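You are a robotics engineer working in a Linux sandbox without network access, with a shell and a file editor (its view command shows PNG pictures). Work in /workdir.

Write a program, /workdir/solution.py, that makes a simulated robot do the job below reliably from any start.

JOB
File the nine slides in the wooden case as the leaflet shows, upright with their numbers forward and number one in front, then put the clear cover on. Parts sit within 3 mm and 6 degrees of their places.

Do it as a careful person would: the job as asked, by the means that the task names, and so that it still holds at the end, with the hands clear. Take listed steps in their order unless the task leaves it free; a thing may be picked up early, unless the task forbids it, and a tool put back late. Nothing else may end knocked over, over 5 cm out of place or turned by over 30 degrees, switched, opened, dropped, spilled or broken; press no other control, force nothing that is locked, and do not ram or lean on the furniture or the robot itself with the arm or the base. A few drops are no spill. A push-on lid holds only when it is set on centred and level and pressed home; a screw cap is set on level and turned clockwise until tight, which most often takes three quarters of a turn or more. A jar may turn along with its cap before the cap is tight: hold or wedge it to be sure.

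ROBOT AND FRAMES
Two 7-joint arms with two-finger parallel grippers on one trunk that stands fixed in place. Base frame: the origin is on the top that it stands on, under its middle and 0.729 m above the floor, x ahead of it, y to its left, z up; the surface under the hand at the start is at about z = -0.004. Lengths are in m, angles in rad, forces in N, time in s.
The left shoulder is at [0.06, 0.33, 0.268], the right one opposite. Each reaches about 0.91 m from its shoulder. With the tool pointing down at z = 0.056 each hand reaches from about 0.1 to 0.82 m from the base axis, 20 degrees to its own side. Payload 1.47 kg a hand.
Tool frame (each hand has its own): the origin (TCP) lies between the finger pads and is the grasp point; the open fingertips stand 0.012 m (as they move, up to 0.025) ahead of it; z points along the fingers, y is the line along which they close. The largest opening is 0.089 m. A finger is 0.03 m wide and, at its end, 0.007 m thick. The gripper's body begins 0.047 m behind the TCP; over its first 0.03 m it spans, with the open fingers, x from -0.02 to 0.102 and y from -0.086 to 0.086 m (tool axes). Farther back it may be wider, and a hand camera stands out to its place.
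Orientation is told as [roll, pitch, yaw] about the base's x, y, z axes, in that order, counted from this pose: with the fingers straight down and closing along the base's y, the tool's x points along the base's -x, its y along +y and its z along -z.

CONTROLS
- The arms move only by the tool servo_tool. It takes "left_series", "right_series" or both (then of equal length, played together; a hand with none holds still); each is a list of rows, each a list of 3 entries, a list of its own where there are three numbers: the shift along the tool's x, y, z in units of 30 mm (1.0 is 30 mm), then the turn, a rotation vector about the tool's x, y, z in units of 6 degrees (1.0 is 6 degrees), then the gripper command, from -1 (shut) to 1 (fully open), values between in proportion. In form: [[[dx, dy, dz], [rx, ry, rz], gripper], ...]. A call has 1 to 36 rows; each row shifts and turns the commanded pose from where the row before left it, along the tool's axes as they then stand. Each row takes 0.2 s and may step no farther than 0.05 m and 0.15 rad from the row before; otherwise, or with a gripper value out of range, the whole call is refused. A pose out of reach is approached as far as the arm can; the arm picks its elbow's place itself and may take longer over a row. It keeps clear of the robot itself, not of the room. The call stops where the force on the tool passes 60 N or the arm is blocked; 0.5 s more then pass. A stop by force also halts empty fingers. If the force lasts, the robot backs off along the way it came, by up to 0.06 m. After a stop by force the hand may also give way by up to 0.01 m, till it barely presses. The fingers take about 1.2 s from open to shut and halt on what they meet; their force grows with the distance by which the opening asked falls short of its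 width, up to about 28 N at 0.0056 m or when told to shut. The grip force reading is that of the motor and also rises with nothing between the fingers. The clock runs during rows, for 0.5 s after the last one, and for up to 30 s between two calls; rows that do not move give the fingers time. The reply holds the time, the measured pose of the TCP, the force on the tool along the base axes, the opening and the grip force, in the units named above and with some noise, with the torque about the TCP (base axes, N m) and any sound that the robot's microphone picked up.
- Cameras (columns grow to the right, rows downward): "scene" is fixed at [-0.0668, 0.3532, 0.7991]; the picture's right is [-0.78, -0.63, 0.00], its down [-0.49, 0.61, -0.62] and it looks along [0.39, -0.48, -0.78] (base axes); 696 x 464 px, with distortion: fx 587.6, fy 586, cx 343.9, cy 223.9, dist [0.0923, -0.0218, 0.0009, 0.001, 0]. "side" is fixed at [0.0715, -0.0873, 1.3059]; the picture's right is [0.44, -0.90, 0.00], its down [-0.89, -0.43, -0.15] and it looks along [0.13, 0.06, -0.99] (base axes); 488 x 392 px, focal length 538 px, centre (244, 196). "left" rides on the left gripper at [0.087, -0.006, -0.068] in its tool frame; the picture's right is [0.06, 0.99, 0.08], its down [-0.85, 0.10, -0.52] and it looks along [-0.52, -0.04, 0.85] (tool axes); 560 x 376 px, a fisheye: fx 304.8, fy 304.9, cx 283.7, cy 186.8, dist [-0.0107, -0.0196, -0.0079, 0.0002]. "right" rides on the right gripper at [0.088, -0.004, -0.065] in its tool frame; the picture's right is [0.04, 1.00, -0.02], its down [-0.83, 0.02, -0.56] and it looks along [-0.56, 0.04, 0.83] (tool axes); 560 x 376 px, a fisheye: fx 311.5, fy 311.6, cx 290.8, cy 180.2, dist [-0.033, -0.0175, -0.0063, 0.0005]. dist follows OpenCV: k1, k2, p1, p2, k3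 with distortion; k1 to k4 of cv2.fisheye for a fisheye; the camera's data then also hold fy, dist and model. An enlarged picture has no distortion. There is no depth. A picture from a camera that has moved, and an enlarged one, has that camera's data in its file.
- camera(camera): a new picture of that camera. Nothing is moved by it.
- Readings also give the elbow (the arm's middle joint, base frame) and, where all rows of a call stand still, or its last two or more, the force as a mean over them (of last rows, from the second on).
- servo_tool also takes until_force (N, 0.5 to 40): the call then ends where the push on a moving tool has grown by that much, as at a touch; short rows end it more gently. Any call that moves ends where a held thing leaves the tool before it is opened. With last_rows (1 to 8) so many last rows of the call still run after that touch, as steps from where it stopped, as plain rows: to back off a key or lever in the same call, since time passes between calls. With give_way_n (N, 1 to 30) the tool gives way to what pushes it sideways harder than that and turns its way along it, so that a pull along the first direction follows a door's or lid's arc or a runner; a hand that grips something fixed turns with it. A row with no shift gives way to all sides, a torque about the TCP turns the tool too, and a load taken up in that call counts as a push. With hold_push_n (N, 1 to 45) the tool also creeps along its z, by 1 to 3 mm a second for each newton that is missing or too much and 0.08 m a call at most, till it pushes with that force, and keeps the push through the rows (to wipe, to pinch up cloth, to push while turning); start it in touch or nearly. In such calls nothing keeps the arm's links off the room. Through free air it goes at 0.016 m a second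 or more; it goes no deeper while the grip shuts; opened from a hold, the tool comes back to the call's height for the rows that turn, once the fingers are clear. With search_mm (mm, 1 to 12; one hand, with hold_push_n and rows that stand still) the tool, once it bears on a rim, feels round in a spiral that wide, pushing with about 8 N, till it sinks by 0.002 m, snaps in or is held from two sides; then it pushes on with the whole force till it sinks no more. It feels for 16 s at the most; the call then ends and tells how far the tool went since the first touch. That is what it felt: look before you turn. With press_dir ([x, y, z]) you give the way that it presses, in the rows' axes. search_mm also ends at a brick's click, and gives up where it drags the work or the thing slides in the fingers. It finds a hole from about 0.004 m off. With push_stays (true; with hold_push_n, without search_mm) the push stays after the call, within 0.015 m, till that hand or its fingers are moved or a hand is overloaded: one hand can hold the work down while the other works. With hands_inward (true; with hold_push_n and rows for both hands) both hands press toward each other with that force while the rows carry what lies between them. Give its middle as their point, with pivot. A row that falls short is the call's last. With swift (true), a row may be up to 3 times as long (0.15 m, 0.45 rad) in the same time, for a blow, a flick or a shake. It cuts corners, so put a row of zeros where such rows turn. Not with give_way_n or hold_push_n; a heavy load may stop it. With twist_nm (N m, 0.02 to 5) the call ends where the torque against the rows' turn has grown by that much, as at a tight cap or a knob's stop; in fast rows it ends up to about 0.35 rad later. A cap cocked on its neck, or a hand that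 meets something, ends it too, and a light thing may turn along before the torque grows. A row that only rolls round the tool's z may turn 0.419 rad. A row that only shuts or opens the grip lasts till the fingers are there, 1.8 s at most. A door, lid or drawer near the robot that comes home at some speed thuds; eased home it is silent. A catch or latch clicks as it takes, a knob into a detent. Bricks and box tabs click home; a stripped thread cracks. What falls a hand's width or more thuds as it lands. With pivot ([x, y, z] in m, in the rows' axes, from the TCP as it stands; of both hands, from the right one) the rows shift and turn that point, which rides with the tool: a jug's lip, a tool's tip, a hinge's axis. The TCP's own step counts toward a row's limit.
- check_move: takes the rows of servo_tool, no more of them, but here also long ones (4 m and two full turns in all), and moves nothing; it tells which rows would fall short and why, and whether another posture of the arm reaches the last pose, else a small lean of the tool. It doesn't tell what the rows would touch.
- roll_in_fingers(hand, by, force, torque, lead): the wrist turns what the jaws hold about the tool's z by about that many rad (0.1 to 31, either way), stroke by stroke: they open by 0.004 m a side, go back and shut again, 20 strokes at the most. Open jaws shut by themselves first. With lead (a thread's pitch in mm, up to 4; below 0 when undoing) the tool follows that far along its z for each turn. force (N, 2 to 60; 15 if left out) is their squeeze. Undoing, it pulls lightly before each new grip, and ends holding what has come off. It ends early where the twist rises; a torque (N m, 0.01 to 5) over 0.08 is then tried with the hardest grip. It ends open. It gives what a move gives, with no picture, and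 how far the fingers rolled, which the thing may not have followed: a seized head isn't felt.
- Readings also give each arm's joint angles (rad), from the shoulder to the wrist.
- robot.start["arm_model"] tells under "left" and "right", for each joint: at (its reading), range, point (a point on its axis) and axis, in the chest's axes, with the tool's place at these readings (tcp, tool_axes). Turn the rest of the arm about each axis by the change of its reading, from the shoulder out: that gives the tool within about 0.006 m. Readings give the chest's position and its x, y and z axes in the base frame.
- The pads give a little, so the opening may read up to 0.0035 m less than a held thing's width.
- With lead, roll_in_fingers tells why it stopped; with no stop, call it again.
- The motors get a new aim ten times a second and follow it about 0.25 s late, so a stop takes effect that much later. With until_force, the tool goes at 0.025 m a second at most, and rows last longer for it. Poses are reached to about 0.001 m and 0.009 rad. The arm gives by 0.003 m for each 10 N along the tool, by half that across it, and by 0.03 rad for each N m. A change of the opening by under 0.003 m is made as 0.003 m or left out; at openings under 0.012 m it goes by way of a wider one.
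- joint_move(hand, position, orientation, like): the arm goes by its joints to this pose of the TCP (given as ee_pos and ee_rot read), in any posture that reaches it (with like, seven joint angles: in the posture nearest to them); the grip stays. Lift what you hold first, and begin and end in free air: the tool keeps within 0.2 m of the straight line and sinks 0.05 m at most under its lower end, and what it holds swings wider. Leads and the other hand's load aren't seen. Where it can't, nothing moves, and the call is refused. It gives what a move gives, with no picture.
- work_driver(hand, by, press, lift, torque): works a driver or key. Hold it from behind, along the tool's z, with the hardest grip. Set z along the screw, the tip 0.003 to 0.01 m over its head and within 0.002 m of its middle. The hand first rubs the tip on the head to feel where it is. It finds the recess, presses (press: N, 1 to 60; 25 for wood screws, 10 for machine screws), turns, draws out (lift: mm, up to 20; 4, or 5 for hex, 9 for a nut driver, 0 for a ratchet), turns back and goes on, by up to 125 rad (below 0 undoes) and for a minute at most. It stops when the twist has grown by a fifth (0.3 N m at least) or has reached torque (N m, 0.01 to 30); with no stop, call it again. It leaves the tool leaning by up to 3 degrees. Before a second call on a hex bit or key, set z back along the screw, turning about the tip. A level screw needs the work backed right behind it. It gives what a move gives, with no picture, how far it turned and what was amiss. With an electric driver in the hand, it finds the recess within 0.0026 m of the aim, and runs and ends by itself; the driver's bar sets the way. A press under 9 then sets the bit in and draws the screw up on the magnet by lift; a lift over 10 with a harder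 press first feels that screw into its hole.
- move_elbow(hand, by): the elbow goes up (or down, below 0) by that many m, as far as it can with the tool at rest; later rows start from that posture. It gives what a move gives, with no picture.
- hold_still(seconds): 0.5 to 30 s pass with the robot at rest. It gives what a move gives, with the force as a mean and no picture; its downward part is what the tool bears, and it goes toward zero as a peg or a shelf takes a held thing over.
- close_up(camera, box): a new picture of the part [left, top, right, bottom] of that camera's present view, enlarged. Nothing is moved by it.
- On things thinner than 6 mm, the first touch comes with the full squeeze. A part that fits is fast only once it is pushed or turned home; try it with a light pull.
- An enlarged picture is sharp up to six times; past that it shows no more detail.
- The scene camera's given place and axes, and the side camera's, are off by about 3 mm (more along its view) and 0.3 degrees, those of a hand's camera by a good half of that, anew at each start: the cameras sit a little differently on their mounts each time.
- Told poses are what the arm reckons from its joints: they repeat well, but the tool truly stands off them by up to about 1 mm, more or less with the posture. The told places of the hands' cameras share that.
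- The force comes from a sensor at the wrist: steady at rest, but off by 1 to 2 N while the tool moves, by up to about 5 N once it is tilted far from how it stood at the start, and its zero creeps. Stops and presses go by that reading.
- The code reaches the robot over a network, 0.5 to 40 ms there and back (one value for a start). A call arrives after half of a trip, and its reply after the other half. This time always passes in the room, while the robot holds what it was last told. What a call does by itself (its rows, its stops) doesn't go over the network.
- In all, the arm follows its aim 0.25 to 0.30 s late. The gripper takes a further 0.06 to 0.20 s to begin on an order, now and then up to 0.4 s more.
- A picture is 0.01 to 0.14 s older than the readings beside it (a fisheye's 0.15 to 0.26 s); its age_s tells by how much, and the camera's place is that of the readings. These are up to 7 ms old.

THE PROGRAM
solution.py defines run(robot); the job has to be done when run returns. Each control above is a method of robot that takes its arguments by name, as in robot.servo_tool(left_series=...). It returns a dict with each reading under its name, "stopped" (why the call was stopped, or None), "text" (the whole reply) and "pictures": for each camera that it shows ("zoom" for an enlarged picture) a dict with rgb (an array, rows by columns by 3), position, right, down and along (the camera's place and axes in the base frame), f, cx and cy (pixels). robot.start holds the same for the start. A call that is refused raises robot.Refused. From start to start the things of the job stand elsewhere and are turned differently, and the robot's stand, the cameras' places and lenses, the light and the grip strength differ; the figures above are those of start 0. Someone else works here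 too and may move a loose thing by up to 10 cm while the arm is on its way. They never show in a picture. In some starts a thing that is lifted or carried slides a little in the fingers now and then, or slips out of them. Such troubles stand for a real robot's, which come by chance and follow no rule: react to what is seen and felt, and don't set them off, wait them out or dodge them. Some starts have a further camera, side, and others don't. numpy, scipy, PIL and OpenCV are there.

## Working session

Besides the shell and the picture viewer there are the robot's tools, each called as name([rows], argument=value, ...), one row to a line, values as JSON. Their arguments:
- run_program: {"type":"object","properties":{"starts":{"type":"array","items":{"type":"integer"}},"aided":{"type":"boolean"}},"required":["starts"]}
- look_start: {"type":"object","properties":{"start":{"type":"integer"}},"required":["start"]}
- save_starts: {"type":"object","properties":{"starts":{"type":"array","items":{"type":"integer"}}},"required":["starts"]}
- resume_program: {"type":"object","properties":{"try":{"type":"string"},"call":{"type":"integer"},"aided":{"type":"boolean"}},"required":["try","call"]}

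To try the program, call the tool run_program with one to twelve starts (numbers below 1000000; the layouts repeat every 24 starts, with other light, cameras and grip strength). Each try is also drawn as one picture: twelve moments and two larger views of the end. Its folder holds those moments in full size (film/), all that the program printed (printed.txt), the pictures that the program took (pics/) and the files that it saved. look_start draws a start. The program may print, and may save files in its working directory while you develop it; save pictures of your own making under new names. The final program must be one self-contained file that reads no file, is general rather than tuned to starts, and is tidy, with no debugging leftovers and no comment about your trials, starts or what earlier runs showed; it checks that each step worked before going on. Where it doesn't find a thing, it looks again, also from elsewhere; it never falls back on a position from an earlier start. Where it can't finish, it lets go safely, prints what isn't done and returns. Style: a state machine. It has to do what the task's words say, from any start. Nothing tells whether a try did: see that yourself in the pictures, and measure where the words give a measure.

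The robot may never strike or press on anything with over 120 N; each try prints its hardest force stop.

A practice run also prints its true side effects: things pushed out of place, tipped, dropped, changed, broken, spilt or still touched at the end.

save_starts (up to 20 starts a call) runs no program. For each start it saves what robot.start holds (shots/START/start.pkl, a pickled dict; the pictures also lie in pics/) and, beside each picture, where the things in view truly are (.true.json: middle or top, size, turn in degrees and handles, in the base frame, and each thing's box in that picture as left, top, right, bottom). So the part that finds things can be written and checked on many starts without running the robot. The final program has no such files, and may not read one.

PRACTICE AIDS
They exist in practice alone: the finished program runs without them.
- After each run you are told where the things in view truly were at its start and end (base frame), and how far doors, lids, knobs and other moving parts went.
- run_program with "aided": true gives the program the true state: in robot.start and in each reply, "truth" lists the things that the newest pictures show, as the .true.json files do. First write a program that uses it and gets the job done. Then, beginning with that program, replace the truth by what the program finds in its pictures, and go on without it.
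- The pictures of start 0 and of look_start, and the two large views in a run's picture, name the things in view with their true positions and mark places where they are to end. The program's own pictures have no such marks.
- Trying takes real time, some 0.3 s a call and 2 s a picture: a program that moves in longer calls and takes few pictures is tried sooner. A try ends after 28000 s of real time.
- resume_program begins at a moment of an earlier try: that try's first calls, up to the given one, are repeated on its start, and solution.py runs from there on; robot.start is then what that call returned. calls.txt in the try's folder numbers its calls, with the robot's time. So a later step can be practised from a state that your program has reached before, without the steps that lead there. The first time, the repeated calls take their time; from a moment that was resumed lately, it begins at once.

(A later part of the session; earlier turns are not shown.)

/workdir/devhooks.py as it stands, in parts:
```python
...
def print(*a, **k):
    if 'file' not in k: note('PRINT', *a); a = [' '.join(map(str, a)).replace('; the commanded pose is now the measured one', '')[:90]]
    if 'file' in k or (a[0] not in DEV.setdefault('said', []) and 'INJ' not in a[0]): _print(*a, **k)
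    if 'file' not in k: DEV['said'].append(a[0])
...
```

run_program(starts=[126,127,128,129,130,131,132,133,134,135,136,137])

```text
start 126: the program ran to its end; ended at 617 s after 448 calls; force stops 0; side effects: none; picture: runs/044_start126/film.png
truly, at the start (base frame, m): wooden slide case middle [0.292, 0.085, 0.019], turned -81.0 degrees; red lecture slide middle [0.264, -0.123, 0.025], turned 98.0 degrees; yellow lecture slide middle [0.353, 0.245, 0.025], turned -89.0 degrees; blue lecture slide middle [0.294, 0.179, 0.025], turned 93.0 degrees; white lecture slide middle [0.225, 0.244, 0.025], turned -103.0 degrees; green lecture slide middle [0.374, -0.129, 0.025], turned -85.0 degrees; orange lecture slide middle [0.319, -0.132, 0.025], turned -77.0 degrees; black lecture slide middle [0.227, 0.157, 0.025], turned -85.0 degrees; pink lecture slide middle [0.29, 0.252, 0.025], turned -94.0 degrees; teal lecture slide middle [0.345, 0.18, 0.025], turned 95.0 degrees; clear slide cover middle [0.313, -0.031, 0.027], turned 94.0 degrees; lecture slide leaflet middle [0.527, 0.05, 0.129], turned -80.0 degrees; black folder middle [0.61, -0.321, 0.217], turned -84.0 degrees; stack of papers middle [0.609, -0.323, 0.23], turned -84.0 degrees; blue folder middle [0.609, -0.326, 0.244], turned -83.0 degrees; stack of papers middle [0.61, -0.323, 0.204], turned -86.0 degrees
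truly, at the end (base frame, m): wooden slide case middle [0.292, 0.085, 0.019], turned -81.0 degrees; red lecture slide middle [0.225, 0.074, 0.036], turned -81.0 degrees; yellow lecture slide middle [0.242, 0.077, 0.036], turned -81.0 degrees; blue lecture slide middle [0.258, 0.08, 0.036], turned -81.0 degrees; white lecture slide middle [0.275, 0.083, 0.036], turned -81.0 degrees; green lecture slide middle [0.292, 0.084, 0.036], turned -81.0 degrees; orange lecture slide middle [0.308, 0.088, 0.036], turned -81.0 degrees; black lecture slide middle [0.325, 0.09, 0.036], turned -81.0 degrees; pink lecture slide middle [0.342, 0.093, 0.036], turned -81.0 degrees; teal lecture slide middle [0.359, 0.095, 0.036], turned -81.0 degrees; clear slide cover middle [0.292, 0.085, 0.052], turned 99.0 degrees; blue folder middle [0.609, -0.326, 0.244], turned -83.0 degrees; stack of papers middle [0.609, -0.323, 0.23], turned -84.0 degrees; black folder middle [0.61, -0.321, 0.217], turned -84.0 degrees; stack of papers middle [0.61, -0.323, 0.204], turned -86.0 degrees; black folder middle [0.609, -0.321, 0.191], turned -85.0 degrees
truly, parts that move: disc player play key slides from 0 (shut) to 2 (open) mm: -0 at the start, -0 to -0 on the way, -0 at the end

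start 127: the program ran to its end; ended at 595 s after 425 calls; force stops 0; side effects: none; picture: runs/044_start127/film.png
truly, at the start (base frame, m): wooden slide case middle [0.286, 0.089, 0.015], turned -93.0 degrees; red lecture slide middle [0.255, -0.134, 0.021], turned 96.0 degrees; yellow lecture slide middle [0.234, 0.184, 0.021], turned 87.0 degrees; blue lecture slide middle [0.347, 0.254, 0.021], turned -103.0 degrees; white lecture slide middle [0.222, -0.117, 0.021], turned 98.0 degrees; green lecture slide middle [0.372, 0.188, 0.021], turned -83.0 degrees; orange lecture slide middle [0.292, 0.189, 0.021], turned 87.0 degrees; black lecture slide middle [0.321, 0.258, 0.021], turned 97.0 degrees; pink lecture slide middle [0.36, -0.121, 0.021], turned 90.0 degrees; teal lecture slide middle [0.255, 0.263, 0.021], turned 103.0 degrees; clear slide cover middle [0.28, -0.029, 0.023], turned -81.0 degrees; lecture slide leaflet middle [0.555, 0.024, 0.124], turned -90.0 degrees; disc player play key middle [0.593, 0.31, 0.032], slid to -0.0 (shut 0.0, open 0.002); blue folder middle [0.567, -0.363, 0.244], turned -90.0 degrees; stack of papers middle [0.567, -0.36, 0.23], turned -90.0 degrees; black folder middle [0.569, -0.358, 0.217], turned -91.0 degrees
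truly, at the end (base frame, m): wooden slide case middle [0.286, 0.089, 0.015], turned -93.0 degrees; red lecture slide middle [0.217, 0.093, 0.032], turned -93.0 degrees; yellow lecture slide middle [0.235, 0.091, 0.032], turned -93.0 degrees; blue lecture slide middle [0.252, 0.091, 0.032], turned -93.0 degrees; white lecture slide middle [0.269, 0.09, 0.032], turned -93.0 degrees; green lecture slide middle [0.286, 0.088, 0.032], turned -93.0 degrees; orange lecture slide middle [0.303, 0.087, 0.032], turned -93.0 degrees; black lecture slide middle [0.321, 0.086, 0.032], turned -93.0 degrees; pink lecture slide middle [0.338, 0.085, 0.032], turned -93.0 degrees; teal lecture slide middle [0.355, 0.085, 0.032], turned -93.0 degrees; clear slide cover middle [0.286, 0.089, 0.048], turned -93.0 degrees; blue folder middle [0.567, -0.363, 0.244], turned -90.0 degrees; stack of papers middle [0.567, -0.36, 0.23], turned -90.0 degrees; black folder middle [0.569, -0.358, 0.217], turned -91.0 degrees; stack of papers middle [0.567, -0.36, 0.204], turned -92.0 degrees; black folder middle [0.567, -0.359, 0.19], turned -91.0 degrees
truly, parts that move: disc player play key slides from 0 (shut) to 2 (open) mm: -0 at the start, -0 to -0 on the way, -0 at the end

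start 128: the program ran to its end; ended at 588 s after 426 calls; force stops 0; side effects: none; picture: runs/044_start128/film.png
truly, at the start (base frame, m): wooden slide case middle [0.291, -0.024, 0.017], turned -87.0 degrees; red lecture slide middle [0.294, 0.159, 0.024], turned 91.0 degrees; yellow lecture slide middle [0.321, -0.238, 0.024], turned -81.0 degrees; blue lecture slide middle [0.367, 0.078, 0.024], turned 86.0 degrees; white lecture slide middle [0.232, 0.145, 0.024], turned -92.0 degrees; green lecture slide middle [0.301, 0.062, 0.024], turned -90.0 degrees; orange lecture slide middle [0.349, 0.155, 0.024], turned 93.0 degrees; black lecture slide middle [0.235, 0.073, 0.024], turned 81.0 degrees; pink lecture slide middle [0.343, -0.249, 0.024], turned -104.0 degrees; teal lecture slide middle [0.22, -0.235, 0.024], turned 84.0 degrees; clear slide cover middle [0.297, -0.155, 0.026], turned 97.0 degrees; lecture slide leaflet middle [0.522, -0.044, 0.127], turned -86.0 degrees; stack of papers middle [0.586, -0.427, 0.231], turned -88.0 degrees; blue folder middle [0.585, -0.43, 0.246], turned -87.0 degrees; black folder middle [0.587, -0.425, 0.218], turned -88.0 degrees; stack of papers middle [0.586, -0.426, 0.205], turned -89.0 degrees
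truly, at the end (base frame, m): wooden slide case middle [0.291, -0.024, 0.017], turned -87.0 degrees; red lecture slide middle [0.224, -0.027, 0.034], turned -87.0 degrees; yellow lecture slide middle [0.241, -0.026, 0.034], turned -88.0 degrees; blue lecture slide middle [0.258, -0.026, 0.034], turned -87.0 degrees; white lecture slide middle [0.275, -0.024, 0.034], turned -88.0 degrees; green lecture slide middle [0.292, -0.024, 0.034], turned -87.0 degrees; orange lecture slide middle [0.308, -0.024, 0.034], turned -87.0 degrees; black lecture slide middle [0.326, -0.022, 0.034], turned -87.0 degrees; pink lecture slide middle [0.342, -0.023, 0.034], turned -87.0 degrees; teal lecture slide middle [0.359, -0.022, 0.034], turned -87.0 degrees; clear slide cover middle [0.292, -0.025, 0.05], turned 93.0 degrees; blue folder middle [0.585, -0.43, 0.246], turned -87.0 degrees; stack of papers middle [0.586, -0.427, 0.231], turned -88.0 degrees; black folder middle [0.587, -0.425, 0.218], turned -88.0 degrees; stack of papers middle [0.586, -0.426, 0.205], turned -89.0 degrees; black folder middle [0.585, -0.425, 0.192], turned -89.0 degrees
truly, parts that move: radio aerial turns from 0 (shut) to 115 (open) degrees: -0 at the start, -0 to -0 on the way, -0 at the end; radio tuning dial turns from 0 (shut) to 280 (open) degrees: 35 at the start, 35 to 35 on the way, 35 at the end; disc player play key slides from 0 (shut) to 2 (open) mm: -0 at the start, -0 to -0 on the way, -0 at the end

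start 129: the program ran to its end; ended at 656 s after 472 calls; force stops 0; side effects: none; picture: runs/044_start129/film.png
truly, at the start (base frame, m): wooden slide case middle [0.302, 0.025, 0.023], turned -85.0 degrees; red lecture slide middle [0.36, 0.132, 0.03], turned 95.0 degrees; yellow lecture slide middle [0.225, 0.119, 0.03], turned -85.0 degrees; blue lecture slide middle [0.352, 0.213, 0.03], turned 95.0 degrees; white lecture slide middle [0.292, 0.126, 0.03], turned -85.0 degrees; green lecture slide middle [0.237, -0.213, 0.03], turned -80.0 degrees; orange lecture slide middle [0.206, 0.197, 0.03], turned 90.0 degrees; black lecture slide middle [0.285, 0.207, 0.03], turned -85.0 degrees; pink lecture slide middle [0.342, -0.185, 0.03], turned -99.0 degrees; teal lecture slide middle [0.39, -0.186, 0.03], turned -85.0 degrees; clear slide cover middle [0.313, -0.094, 0.032], turned 95.0 degrees; lecture slide leaflet middle [0.572, -0.018, 0.132], turned -84.0 degrees; disc player play key middle [0.575, 0.268, 0.04], slid to -0.0 (shut 0.0, open 0.002); folded glasses middle [0.612, 0.393, 0.062], turned -55.0 degrees; pocket diary middle [0.346, 0.347, 0.007], turned -64.0 degrees; disc player lid middle [0.616, 0.393, 0.035], turned to -0.0 degrees (shut 0.0, open 75.0)
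truly, at the end (base frame, m): wooden slide case middle [0.302, 0.025, 0.023], turned -85.0 degrees; red lecture slide middle [0.232, 0.018, 0.04], turned -85.0 degrees; yellow lecture slide middle [0.249, 0.02, 0.04], turned -85.0 degrees; blue lecture slide middle [0.267, 0.021, 0.04], turned -85.0 degrees; white lecture slide middle [0.284, 0.023, 0.04], turned -85.0 degrees; green lecture slide middle [0.302, 0.024, 0.04], turned -85.0 degrees; orange lecture slide middle [0.319, 0.027, 0.04], turned -85.0 degrees; black lecture slide middle [0.336, 0.028, 0.04], turned -85.0 degrees; pink lecture slide middle [0.354, 0.03, 0.04], turned -85.0 degrees; teal lecture slide middle [0.371, 0.031, 0.04], turned -85.0 degrees; clear slide cover middle [0.302, 0.024, 0.057], turned 95.0 degrees; blue folder middle [0.622, -0.404, 0.248], turned -83.0 degrees; stack of papers middle [0.622, -0.401, 0.235], turned -84.0 degrees; black folder middle [0.623, -0.399, 0.222], turned -84.0 degrees; stack of papers middle [0.622, -0.401, 0.209], turned -86.0 degrees; black folder middle [0.622, -0.4, 0.196], turned -85.0 degrees
truly, parts that move: disc player play key slides from 0 (shut) to 2 (open) mm: -0 at the start, -0 to -0 on the way, -0 at the end; disc player lid turns from 0 (shut) to 75 (open) degrees: -0 at the start, -0 to -0 on the way, -0 at the end; radio aerial tip slides from 0 (shut) to 170 (open) mm: 0 at the start, 0 to 0 on the way, 0 at the end; radio aerial turns from 0 (shut) to 115 (open) degrees: -0 at the start, -0 to -0 on the way, -0 at the end
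take_slide: stopped in row 6 (right hand): the held thing left the tool; the commanded pose is now the measured one

start 130: the program ran to its end; ended at 578 s after 423 calls; force stops 0; side effects: none; picture: runs/044_start130/film.png
truly, at the start (base frame, m): wooden slide case middle [0.29, -0.081, 0.021], turned -96.0 degrees; red lecture slide middle [0.251, -0.311, 0.028], turned 85.0 degrees; yellow lecture slide middle [0.317, -0.283, 0.028], turned -82.0 degrees; blue lecture slide middle [0.249, 0.023, 0.028], turned -95.0 degrees; white lecture slide middle [0.362, 0.093, 0.028], turned 90.0 degrees; green lecture slide middle [0.285, 0.103, 0.028], turned -105.0 degrees; orange lecture slide middle [0.313, 0.031, 0.028], turned -91.0 degrees; black lecture slide middle [0.218, -0.291, 0.028], turned 85.0 degrees; pink lecture slide middle [0.256, 0.098, 0.028], turned 83.0 degrees; teal lecture slide middle [0.366, 0.011, 0.028], turned 84.0 degrees; clear slide cover middle [0.288, -0.198, 0.03], turned 99.0 degrees; lecture slide leaflet middle [0.531, -0.169, 0.131], turned -93.0 degrees; slide sorting board middle [0.288, -0.105, 0.007], turned -96.0 degrees; stack of papers middle [0.541, -0.545, 0.246], turned -95.0 degrees; blue folder middle [0.541, -0.547, 0.259], turned -95.0 degrees; black folder middle [0.543, -0.542, 0.233], turned -96.0 degrees
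truly, at the end (base frame, m): wooden slide case middle [0.29, -0.081, 0.021], turned -96.0 degrees; red lecture slide middle [0.222, -0.074, 0.039], turned -96.0 degrees; yellow lecture slide middle [0.239, -0.075, 0.039], turned -96.0 degrees; blue lecture slide middle [0.256, -0.077, 0.039], turned -96.0 degrees; white lecture slide middle [0.273, -0.079, 0.039], turned -96.0 degrees; green lecture slide middle [0.29, -0.081, 0.039], turned -96.0 degrees; orange lecture slide middle [0.307, -0.083, 0.039], turned -96.0 degrees; black lecture slide middle [0.324, -0.084, 0.039], turned -96.0 degrees; pink lecture slide middle [0.341, -0.087, 0.039], turned -96.0 degrees; teal lecture slide middle [0.358, -0.088, 0.039], turned -96.0 degrees; clear slide cover middle [0.291, -0.081, 0.055], turned 84.0 degrees; blue folder middle [0.541, -0.547, 0.259], turned -95.0 degrees; stack of papers middle [0.541, -0.545, 0.246], turned -95.0 degrees; black folder middle [0.543, -0.542, 0.233], turned -96.0 degrees; stack of papers middle [0.541, -0.544, 0.219], turned -97.0 degrees; black folder middle [0.541, -0.543, 0.206], turned -96.0 degrees
truly, parts that move: disc player play key slides from 0 (shut) to 2 (open) mm: -0 at the start, -0 to -0 on the way, -0 at the end; radio aerial tip slides from 0 (shut) to 170 (open) mm: 0 at the start, 0 to 0 on the way, 0 at the end; radio aerial turns from 0 (shut) to 115 (open) degrees: -0 at the start, -0 to -0 on the way, -0 at the end; radio tuning dial turns from 0 (shut) to 280 (open) degrees: 35 at the start, 35 to 35 on the way, 35 at the end

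start 131: the program ran to its end; ended at 570 s after 421 calls; force stops 0; side effects: none; picture: runs/044_start131/film.png
truly, at the start (base frame, m): 
truly, at the end (base frame, m): wooden slide case middle [0.293, 0.002, 0.022], turned -87.0 degrees; red lecture slide middle [0.225, -0.001, 0.039], turned -87.0 degrees; yellow lecture slide middle [0.241, -0.001, 0.039], turned -87.0 degrees; blue lecture slide middle [0.259, 0.001, 0.039], turned -87.0 degrees; white lecture slide middle [0.276, 0.001, 0.039], turned -87.0 degrees; green lecture slide middle [0.293, 0.002, 0.039], turned -87.0 degrees; orange lecture slide middle [0.31, 0.003, 0.039], turned -87.0 degrees; black lecture slide middle [0.327, 0.003, 0.039], turned -87.0 degrees; pink lecture slide middle [0.344, 0.004, 0.039], turned -87.0 degrees; teal lecture slide middle [0.361, 0.006, 0.039], turned -87.0 degrees; clear slide cover middle [0.292, 0.002, 0.055], turned 93.0 degrees; blue folder middle [0.592, -0.397, 0.262], turned -88.0 degrees; stack of papers middle [0.591, -0.393, 0.246], turned -89.0 degrees; black folder middle [0.588, -0.391, 0.233], turned -89.0 degrees; stack of papers middle [0.586, -0.395, 0.219], turned -90.0 degrees; black folder middle [0.596, -0.392, 0.206], turned -89.0 degrees
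truly, parts that move: radio aerial turns from 0 (shut) to 115 (open) degrees: -0 at the start, -0 to -0 on the way, -0 at the end

start 132: the program ran to its end; ended at 622 s after 452 calls; force stops 0; side effects: none; picture: runs/044_start132/film.png
truly, at the start (base frame, m): wooden slide case middle [0.319, -0.032, 0.015], turned 108.0 degrees; red lecture slide middle [0.379, 0.149, 0.022], turned -82.0 degrees; yellow lecture slide middle [0.225, 0.144, 0.022], turned 95.0 degrees; blue lecture slide middle [0.321, -0.232, 0.022], turned 95.0 degrees; white lecture slide middle [0.296, 0.072, 0.022], turned 95.0 degrees; green lecture slide middle [0.395, -0.205, 0.022], turned 96.0 degrees; orange lecture slide middle [0.221, 0.078, 0.022], turned -87.0 degrees; black lecture slide middle [0.265, -0.217, 0.022], turned -74.0 degrees; pink lecture slide middle [0.31, 0.135, 0.022], turned 112.0 degrees; teal lecture slide middle [0.382, 0.069, 0.022], turned -92.0 degrees; clear slide cover middle [0.327, -0.133, 0.023], turned 99.0 degrees; lecture slide leaflet middle [0.582, -0.071, 0.125], turned -85.0 degrees; disc player play key middle [0.596, 0.237, 0.033], slid to -0.0 (shut 0.0, open 0.002); slide sorting board middle [0.306, -0.048, 0.001], turned -85.0 degrees; pocket diary middle [0.4, 0.359, 0.001], turned -78.0 degrees; folded glasses middle [0.635, 0.361, 0.056], turned -55.0 degrees
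truly, at the end (base frame, m): wooden slide case middle [0.319, -0.032, 0.015], turned 108.0 degrees; red lecture slide middle [0.383, -0.012, 0.032], turned 107.0 degrees; yellow lecture slide middle [0.367, -0.016, 0.032], turned 108.0 degrees; blue lecture slide middle [0.351, -0.022, 0.032], turned 108.0 degrees; white lecture slide middle [0.335, -0.027, 0.032], turned 108.0 degrees; green lecture slide middle [0.319, -0.032, 0.032], turned 108.0 degrees; orange lecture slide middle [0.303, -0.037, 0.032], turned 108.0 degrees; black lecture slide middle [0.287, -0.042, 0.032], turned 108.0 degrees; pink lecture slide middle [0.271, -0.047, 0.032], turned 108.0 degrees; teal lecture slide middle [0.255, -0.051, 0.032], turned 108.0 degrees; clear slide cover middle [0.319, -0.031, 0.047], turned 108.0 degrees; blue folder middle [0.636, -0.436, 0.251], turned -84.0 degrees; stack of papers middle [0.636, -0.433, 0.238], turned -85.0 degrees; black folder middle [0.637, -0.431, 0.226], turned -85.0 degrees; stack of papers middle [0.636, -0.433, 0.213], turned -86.0 degrees; black folder middle [0.636, -0.431, 0.199], turned -86.0 degrees
truly, parts that move: disc player play key slides from 0 (shut) to 2 (open) mm: -0 at the start, -0 to -0 on the way, -0 at the end; radio aerial tip slides from 0 (shut) to 170 (open) mm: 0 at the start, 0 to 0 on the way, 0 at the end; radio aerial turns from 0 (shut) to 115 (open) degrees: -0 at the start, -0 to -0 on the way, -0 at the end; radio tuning dial turns from 0 (shut) to 280 (open) degrees: 35 at the start, 35 to 35 on the way, 35 at the end
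take_slide: stopped in row 6 (left hand): the held thing left the tool; the commanded pose is now the measured one

start 133: the program ran to its end; ended at 721 s after 485 calls; force stops 0; side effects: none; picture: runs/044_start133/film.png
truly, at the start (base frame, m): wooden slide case middle [0.294, 0.06, 0.014], turned -95.0 degrees; red lecture slide middle [0.322, -0.165, 0.021], turned -89.0 degrees; yellow lecture slide middle [0.322, 0.238, 0.021], turned 81.0 degrees; blue lecture slide middle [0.321, 0.147, 0.021], turned 79.0 degrees; white lecture slide middle [0.229, -0.137, 0.021], turned 70.0 degrees; green lecture slide middle [0.381, 0.137, 0.021], turned 79.0 degrees; orange lecture slide middle [0.231, 0.246, 0.021], turned 76.0 degrees; black lecture slide middle [0.36, 0.224, 0.021], turned 94.0 degrees; pink lecture slide middle [0.25, 0.148, 0.021], turned 87.0 degrees; teal lecture slide middle [0.274, -0.156, 0.021], turned -95.0 degrees; clear slide cover middle [0.295, -0.061, 0.022], turned 82.0 degrees; wide window handle middle [0.874, -0.177, 0.344], turned to 0.0 degrees (shut 0.0, open 90.0); sponge middle [0.673, -0.209, 0.007]; narrow window handle middle [0.866, -0.252, 0.344], turned to 0.0 degrees (shut 0.0, open 90.0); lecture slide leaflet middle [0.537, -0.043, 0.123], turned -104.0 degrees; black folder middle [0.54, -0.416, 0.223], turned -95.0 degrees
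truly, at the end (base frame, m): wooden slide case middle [0.294, 0.061, 0.014], turned -95.0 degrees; red lecture slide middle [0.225, 0.067, 0.031], turned -95.0 degrees; yellow lecture slide middle [0.242, 0.065, 0.031], turned -95.0 degrees; blue lecture slide middle [0.26, 0.063, 0.031], turned -95.0 degrees; white lecture slide middle [0.277, 0.063, 0.031], turned -95.0 degrees; green lecture slide middle [0.294, 0.061, 0.031], turned -95.0 degrees; orange lecture slide middle [0.312, 0.059, 0.031], turned -95.0 degrees; black lecture slide middle [0.329, 0.058, 0.031], turned -95.0 degrees; pink lecture slide middle [0.347, 0.056, 0.031], turned -95.0 degrees; teal lecture slide middle [0.364, 0.054, 0.031], turned -95.0 degrees; clear slide cover middle [0.295, 0.06, 0.048], turned 84.0 degrees; blue folder middle [0.538, -0.42, 0.249], turned -94.0 degrees; stack of papers middle [0.535, -0.416, 0.236], turned -95.0 degrees; black folder middle [0.54, -0.416, 0.223], turned -95.0 degrees; stack of papers middle [0.536, -0.418, 0.209], turned -96.0 degrees; black folder middle [0.541, -0.416, 0.196], turned -95.0 degrees
truly, parts that move: wide window handle turns from 0 (shut) to 90 (open) degrees: 0 at the start, 0 to 0 on the way, 0 at the end; narrow window handle turns from 0 (shut) to 90 (open) degrees: 0 at the start, 0 to 0 on the way, 0 at the end

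start 134: the program ran to its end; ended at 562 s after 420 calls; force stops 0; side effects: none; picture: runs/044_start134/film.png
truly, at the start (base frame, m): wooden slide case middle [0.269, -0.123, 0.015], turned -93.0 degrees; red lecture slide middle [0.308, -0.348, 0.022], turned 98.0 degrees; yellow lecture slide middle [0.273, -0.328, 0.022], turned -77.0 degrees; blue lecture slide middle [0.26, -0.02, 0.022], turned 81.0 degrees; white lecture slide middle [0.214, -0.323, 0.022], turned -83.0 degrees; green lecture slide middle [0.231, 0.042, 0.022], turned 103.0 degrees; orange lecture slide middle [0.365, 0.046, 0.022], turned 84.0 degrees; black lecture slide middle [0.331, -0.007, 0.022], turned -99.0 degrees; pink lecture slide middle [0.22, -0.012, 0.022], turned 94.0 degrees; teal lecture slide middle [0.26, 0.051, 0.022], turned -102.0 degrees; clear slide cover middle [0.265, -0.223, 0.024], turned -96.0 degrees; blue folder middle [0.537, -0.588, 0.256], turned -92.0 degrees; stack of papers middle [0.536, -0.585, 0.238], turned -92.0 degrees; black folder middle [0.538, -0.583, 0.226], turned -93.0 degrees; stack of papers middle [0.536, -0.584, 0.213], turned -94.0 degrees; black folder middle [0.541, -0.583, 0.2], turned -93.0 degrees
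truly, at the end (base frame, m): wooden slide case middle [0.269, -0.123, 0.015], turned -93.0 degrees; red lecture slide middle [0.2, -0.119, 0.033], turned -93.0 degrees; yellow lecture slide middle [0.217, -0.12, 0.033], turned -93.0 degrees; blue lecture slide middle [0.234, -0.121, 0.033], turned -93.0 degrees; white lecture slide middle [0.252, -0.122, 0.033], turned -93.0 degrees; green lecture slide middle [0.269, -0.123, 0.033], turned -93.0 degrees; orange lecture slide middle [0.286, -0.124, 0.033], turned -93.0 degrees; black lecture slide middle [0.303, -0.124, 0.033], turned -93.0 degrees; pink lecture slide middle [0.321, -0.125, 0.033], turned -93.0 degrees; teal lecture slide middle [0.338, -0.127, 0.033], turned -93.0 degrees; clear slide cover middle [0.269, -0.123, 0.049], turned -93.0 degrees; blue folder middle [0.537, -0.588, 0.256], turned -92.0 degrees; stack of papers middle [0.536, -0.585, 0.238], turned -92.0 degrees; black folder middle [0.538, -0.583, 0.226], turned -93.0 degrees; stack of papers middle [0.536, -0.584, 0.213], turned -94.0 degrees; black folder middle [0.541, -0.583, 0.2], turned -93.0 degrees
truly, parts that move: radio aerial turns from 0 (shut) to 115 (open) degrees: -0 at the start, -0 to -0 on the way, -0 at the end; radio tuning dial turns from 0 (shut) to 280 (open) degrees: 35 at the start, 35 to 35 on the way, 35 at the end; radio volume dial turns from 0 (shut) to 240 (open) degrees: 0 at the start, 0 to 0 on the way, 0 at the end; radio power switch slides from 0 (shut) to 14 (open) mm: 0 at the start, 0 to 0 on the way, 0 at the end; disc player play key slides from 0 (shut) to 2 (open) mm: -0 at the start, -0 to -0 on the way, -0 at the end

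start 135: the program ran to its end; ended at 692 s after 493 calls; force stops 0; side effects: none; picture: runs/044_start135/film.png
truly, at the start (base frame, m): wooden slide case middle [0.314, -0.106, 0.013], turned -93.0 degrees; red lecture slide middle [0.37, -0.014, 0.02], turned 98.0 degrees; yellow lecture slide middle [0.39, -0.314, 0.02], turned 73.0 degrees; blue lecture slide middle [0.268, 0.086, 0.02], turned 93.0 degrees; white lecture slide middle [0.379, 0.081, 0.02], turned 82.0 degrees; green lecture slide middle [0.311, 0.014, 0.02], turned -103.0 degrees; orange lecture slide middle [0.338, 0.065, 0.02], turned 78.0 degrees; black lecture slide middle [0.252, -0.004, 0.02], turned -93.0 degrees; pink lecture slide middle [0.253, -0.319, 0.02], turned -93.0 degrees; teal lecture slide middle [0.287, -0.299, 0.02], turned -93.0 degrees; clear slide cover middle [0.318, -0.213, 0.022], turned 95.0 degrees; blue folder middle [0.573, -0.565, 0.245], turned -91.0 degrees; stack of papers middle [0.574, -0.562, 0.232], turned -92.0 degrees; black folder middle [0.575, -0.56, 0.219], turned -92.0 degrees; stack of papers middle [0.574, -0.562, 0.206], turned -94.0 degrees; black folder middle [0.574, -0.56, 0.193], turned -93.0 degrees
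truly, at the end (base frame, m): wooden slide case middle [0.315, -0.106, 0.013], turned -93.0 degrees; red lecture slide middle [0.246, -0.103, 0.03], turned -93.0 degrees; yellow lecture slide middle [0.264, -0.104, 0.03], turned -93.0 degrees; blue lecture slide middle [0.281, -0.104, 0.03], turned -93.0 degrees; white lecture slide middle [0.298, -0.106, 0.03], turned -93.0 degrees; green lecture slide middle [0.315, -0.106, 0.03], turned -93.0 degrees; orange lecture slide middle [0.332, -0.107, 0.03], turned -93.0 degrees; black lecture slide middle [0.349, -0.108, 0.03], turned -93.0 degrees; pink lecture slide middle [0.366, -0.109, 0.03], turned -93.0 degrees; teal lecture slide middle [0.384, -0.109, 0.03], turned -93.0 degrees; clear slide cover middle [0.315, -0.107, 0.046], turned 87.0 degrees; blue folder middle [0.573, -0.565, 0.245], turned -91.0 degrees; stack of papers middle [0.574, -0.562, 0.232], turned -92.0 degrees; black folder middle [0.575, -0.56, 0.219], turned -92.0 degrees; stack of papers middle [0.574, -0.562, 0.206], turned -94.0 degrees; black folder middle [0.574, -0.56, 0.193], turned -93.0 degrees
truly, parts that move: disc player play key slides from 0 (shut) to 2 (open) mm: -0 at the start, -0 to -0 on the way, -0 at the end; radio aerial turns from 0 (shut) to 115 (open) degrees: -0 at the start, -0 to -0 on the way, -0 at the end; radio tuning dial turns from 0 (shut) to 280 (open) degrees: 35 at the start, 35 to 35 on the way, 35 at the end; radio volume dial turns from 0 (shut) to 240 (open) degrees: 0 at the start, 0 to 0 on the way, 0 at the end; radio power switch slides from 0 (shut) to 14 (open) mm: 0 at the start, 0 to 0 on the way, 0 at the end
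insert_slide: stopped (left hand): the held thing left the tool; the commanded pose is now the measured one
take_slide: stopped in row 5 (left hand): the held thing left the tool; the commanded pose is now the measured one

start 136: the program ran to its end; ended at 591 s after 430 calls; force stops 0; side effects: none; picture: runs/044_start136/film.png
truly, at the start (base frame, m): wooden slide case middle [0.271, -0.047, 0.014], turned -97.0 degrees; red lecture slide middle [0.273, -0.26, 0.02], turned 96.0 degrees; yellow lecture slide middle [0.285, 0.115, 0.02], turned 81.0 degrees; blue lecture slide middle [0.271, 0.044, 0.02], turned 87.0 degrees; white lecture slide middle [0.3, -0.268, 0.02], turned 71.0 degrees; green lecture slide middle [0.171, -0.258, 0.02], turned 95.0 degrees; orange lecture slide middle [0.209, 0.126, 0.02], turned 87.0 degrees; black lecture slide middle [0.351, 0.111, 0.02], turned 75.0 degrees; pink lecture slide middle [0.205, 0.047, 0.02], turned -93.0 degrees; teal lecture slide middle [0.321, 0.031, 0.02], turned -90.0 degrees; clear slide cover middle [0.266, -0.183, 0.022], turned 102.0 degrees; lecture slide leaflet middle [0.518, -0.142, 0.124], turned -91.0 degrees; blue folder middle [0.513, -0.524, 0.25], turned -94.0 degrees; stack of papers middle [0.514, -0.521, 0.237], turned -95.0 degrees; black folder middle [0.515, -0.519, 0.223], turned -95.0 degrees; pocket diary middle [0.406, 0.221, -0.001], turned -109.0 degrees
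truly, at the end (base frame, m): wooden slide case middle [0.271, -0.047, 0.014], turned -97.0 degrees; red lecture slide middle [0.203, -0.039, 0.031], turned -97.0 degrees; yellow lecture slide middle [0.221, -0.04, 0.031], turned -97.0 degrees; blue lecture slide middle [0.237, -0.043, 0.031], turned -97.0 degrees; white lecture slide middle [0.254, -0.044, 0.031], turned -97.0 degrees; green lecture slide middle [0.271, -0.047, 0.031], turned -97.0 degrees; orange lecture slide middle [0.288, -0.048, 0.031], turned -97.0 degrees; black lecture slide middle [0.305, -0.051, 0.031], turned -96.0 degrees; pink lecture slide middle [0.321, -0.053, 0.031], turned -96.0 degrees; teal lecture slide middle [0.338, -0.055, 0.031], turned -97.0 degrees; clear slide cover middle [0.271, -0.047, 0.047], turned 83.0 degrees; blue folder middle [0.513, -0.524, 0.25], turned -94.0 degrees; stack of papers middle [0.514, -0.521, 0.237], turned -95.0 degrees; black folder middle [0.515, -0.519, 0.223], turned -95.0 degrees; stack of papers middle [0.512, -0.521, 0.211], turned -96.0 degrees; black folder middle [0.514, -0.52, 0.197], turned -96.0 degrees
truly, parts that move: radio aerial tip slides from 0 (shut) to 170 (open) mm: 0 at the start, 0 to 0 on the way, 0 at the end; radio aerial turns from 0 (shut) to 115 (open) degrees: -0 at the start, -0 to -0 on the way, -0 at the end; radio tuning dial turns from 0 (shut) to 280 (open) degrees: 35 at the start, 35 to 35 on the way, 35 at the end; radio volume dial turns from 0 (shut) to 240 (open) degrees: 0 at the start, 0 to 0 on the way, 0 at the end; disc player play key slides from 0 (shut) to 2 (open) mm: -0 at the start, -0 to -0 on the way, -0 at the end

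start 137: the program ran to its end; ended at 609 s after 450 calls; force stops 0; side effects: none; picture: runs/044_start137/film.png
truly, at the start (base frame, m): wooden slide case middle [0.263, -0.012, 0.014], turned -88.0 degrees; red lecture slide middle [0.191, 0.167, 0.02], turned -88.0 degrees; yellow lecture slide middle [0.351, -0.212, 0.02], turned -79.0 degrees; blue lecture slide middle [0.27, -0.227, 0.02], turned -88.0 degrees; white lecture slide middle [0.273, 0.07, 0.02], turned -85.0 degrees; green lecture slide middle [0.193, 0.086, 0.02], turned 92.0 degrees; orange lecture slide middle [0.273, 0.16, 0.02], turned 99.0 degrees; black lecture slide middle [0.313, 0.086, 0.02], turned -82.0 degrees; pink lecture slide middle [0.301, 0.162, 0.02], turned -102.0 degrees; teal lecture slide middle [0.215, -0.216, 0.02], turned 104.0 degrees; clear slide cover middle [0.276, -0.122, 0.022], turned -87.0 degrees; disc player play key middle [0.569, 0.233, 0.031], slid to -0.0 (shut 0.0, open 0.002); pocket diary middle [0.369, 0.306, -0.002], turned -89.0 degrees; lecture slide leaflet middle [0.52, -0.048, 0.123], turned -91.0 degrees; folded glasses middle [0.614, 0.355, 0.051], turned -58.0 degrees; disc player middle [0.624, 0.315, 0.01], turned -86.0 degrees
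truly, at the end (base frame, m): wooden slide case middle [0.263, -0.012, 0.014], turned -88.0 degrees; red lecture slide middle [0.194, -0.014, 0.031], turned -88.0 degrees; yellow lecture slide middle [0.212, -0.014, 0.031], turned -88.0 degrees; blue lecture slide middle [0.23, -0.014, 0.031], turned -88.0 degrees; white lecture slide middle [0.246, -0.012, 0.031], turned -88.0 degrees; green lecture slide middle [0.263, -0.013, 0.031], turned -88.0 degrees; orange lecture slide middle [0.28, -0.011, 0.031], turned -88.0 degrees; black lecture slide middle [0.298, -0.011, 0.031], turned -88.0 degrees; pink lecture slide middle [0.315, -0.01, 0.031], turned -88.0 degrees; teal lecture slide middle [0.332, -0.01, 0.031], turned -88.0 degrees; clear slide cover middle [0.264, -0.012, 0.047], turned -88.0 degrees; blue folder middle [0.573, -0.441, 0.251], turned -88.0 degrees; stack of papers middle [0.573, -0.439, 0.238], turned -88.0 degrees; black folder middle [0.564, -0.435, 0.226], turned -89.0 degrees; stack of papers middle [0.567, -0.438, 0.213], turned -88.0 degrees; black folder middle [0.571, -0.436, 0.2], turned -88.0 degrees
truly, parts that move: disc player play key slides from 0 (shut) to 2 (open) mm: -0 at the start, -0 to -0 on the way, -0 at the end; radio aerial tip slides from 0 (shut) to 170 (open) mm: 0 at the start, 0 to 0 on the way, 0 at the end; radio aerial turns from 0 (shut) to 115 (open) degrees: -0 at the start, -0 to -0 on the way, -0 at the end; radio tuning dial turns from 0 (shut) to 280 (open) degrees: 35 at the start, 35 to 35 on the way, 35 at the end
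```

```bash
cd /workdir && python3 - <<'EOF'
import numpy as np,glob,cv2
D={126:(-81,"292 85 225 74 242 77 258 80 275 83 292 84 308 88 325 90 342 93 359 95 292 85"),
127:(-93,"286 89 217 93 235 91 252 91 269 90 286 88 303 87 321 86 338 85 355 85 286 89"),
128:(-87,"291 -24 224 -27 241 -26 258 -26 275 -24 292 -24 308 -24 326 -22 342 -23 359 -22 292 -25"),
129:(-85,"302 25 232 18 249 20 267 21 284 23 302 24 319 27 336 28 354 30 371 31 302 24"),
130:(-96,"290 -81 222 -74 239 -75 256 -77 273 -79 290 -81 307 -83 324 -84 341 -87 358 -88 291 -81"),
131:(-87,"293 2 225 -1 241 -1 259 1 276 1 293 2 310 3 327 3 344 4 361 6 292 2"),
132:(108,"319 -32 383 -12 367 -16 351 -22 335 -27 319 -32 303 -37 287 -42 271 -47 255 -51 319 -31"),
133:(-95,"294 61 225 67 242 65 260 63 277 63 294 61 312 59 329 58 347 56 364 54 295 60"),
134:(-93,"269 -123 200 -119 217 -120 234 -121 252 -122 269 -123 286 -124 303 -124 321 -125 338 -127 269 -123"),
135:(-93,"315 -106 246 -103 264 -104 281 -104 298 -106 315 -106 332 -107 349 -108 366 -109 384 -109 315 -107"),
136:(-97,"271 -47 203 -39 221 -40 237 -43 254 -44 271 -47 288 -48 305 -51 321 -53 338 -55 271 -47"),
137:(-88,"263 -12 194 -14 212 -14 230 -14 246 -12 263 -13 280 -11 298 -11 315 -10 332 -10 264 -12")}
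ims=[]
for s,(y,t) in D.items():
    p=np.array(t.split(),float).reshape(-1,2); p=p[1:]-p[0]; a=np.radians(y+90); u=np.array([np.cos(a),np.sin(a)])
    k=np.arange(-4,5); pitch=(p[:9]@u)@k/(k@k); e=np.linalg.norm(p[:9]-pitch*k[:,None]*u,axis=1)
    print(s,'pitch %.1f worst slide %.1f mm, cover %.1f mm'%(pitch,e.max(),np.linalg.norm(p[9])))
    ims.append(cv2.resize(cv2.imread(sorted(glob.glob(f'runs/044_start{s}/film/*'))[-1]),(348,232),interpolation=cv2.INTER_AREA))
    cv2.putText(ims[-1],str(s),(4,18),0,0.6,(0,0,255),2)
cv2.imwrite('v/end.png',np.vstack([np.hstack(ims[i:i+4]) for i in (0,4,8)]))
EOF
grep -c "left the tool" runs/042_*/printed.txt runs/044_*/printed.txt | awk -F: '$2>0{n++; s+=$2} END{print n" starts with slips, "s" slips"}'; grep -l "Not done" runs/04[24]_*/printed.txt; cmp solution.py runs/044_start137/solution.py && echo "solution.py is the tested file"
```

```text
126 pitch 16.9 worst slide 1.0 mm, cover 0.0 mm
127 pitch 17.2 worst slide 1.3 mm, cover 0.0 mm
128 pitch 16.9 worst slide 1.7 mm, cover 1.4 mm
129 pitch 17.5 worst slide 1.0 mm, cover 1.0 mm
130 pitch 17.1 worst slide 0.6 mm, cover 1.0 mm
131 pitch 17.1 worst slide 0.9 mm, cover 1.0 mm
132 pitch 16.8 worst slide 1.7 mm, cover 1.0 mm
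133 pitch 17.5 worst slide 1.3 mm, cover 1.4 mm
134 pitch 17.3 worst slide 1.0 mm, cover 0.0 mm
135 pitch 17.2 worst slide 0.9 mm, cover 1.0 mm
136 pitch 17.0 worst slide 1.1 mm, cover 0.0 mm
137 pitch 17.2 worst slide 1.6 mm, cover 1.0 mm
11 starts with slips, 20 slips
solution.py is the tested file
```

View /workdir/v/end.png

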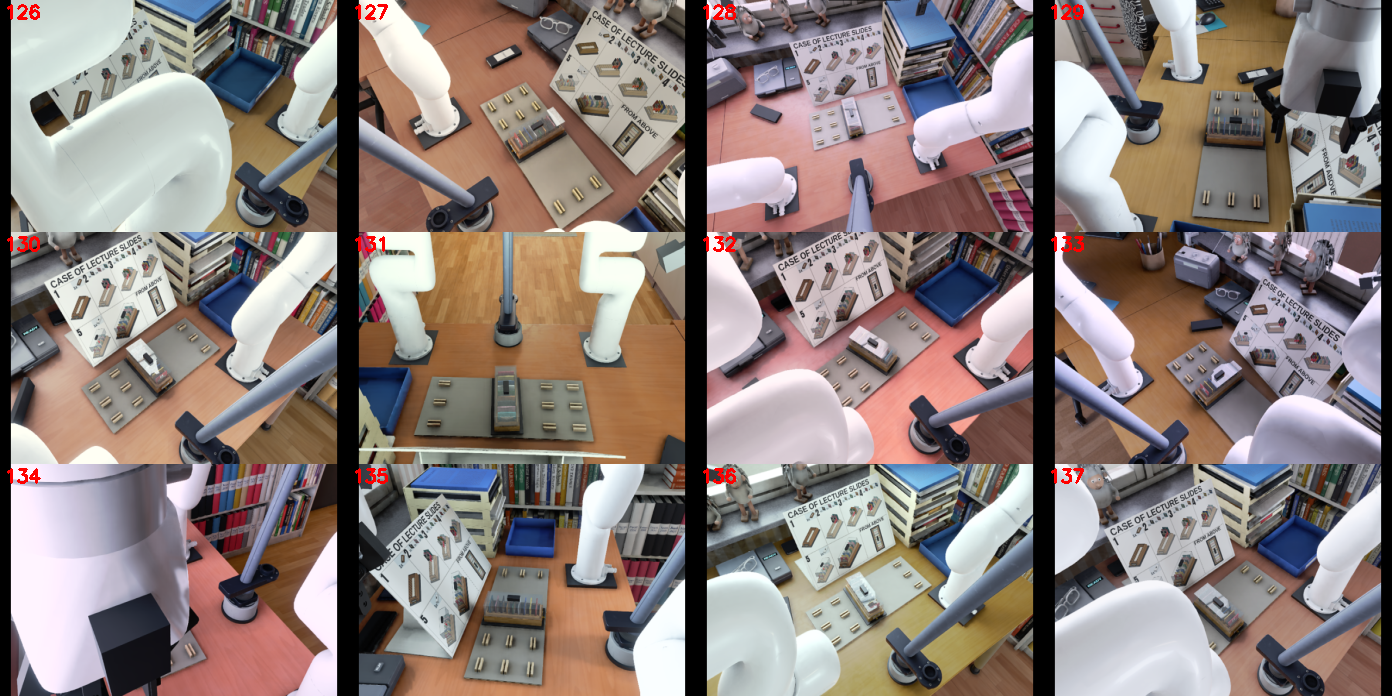

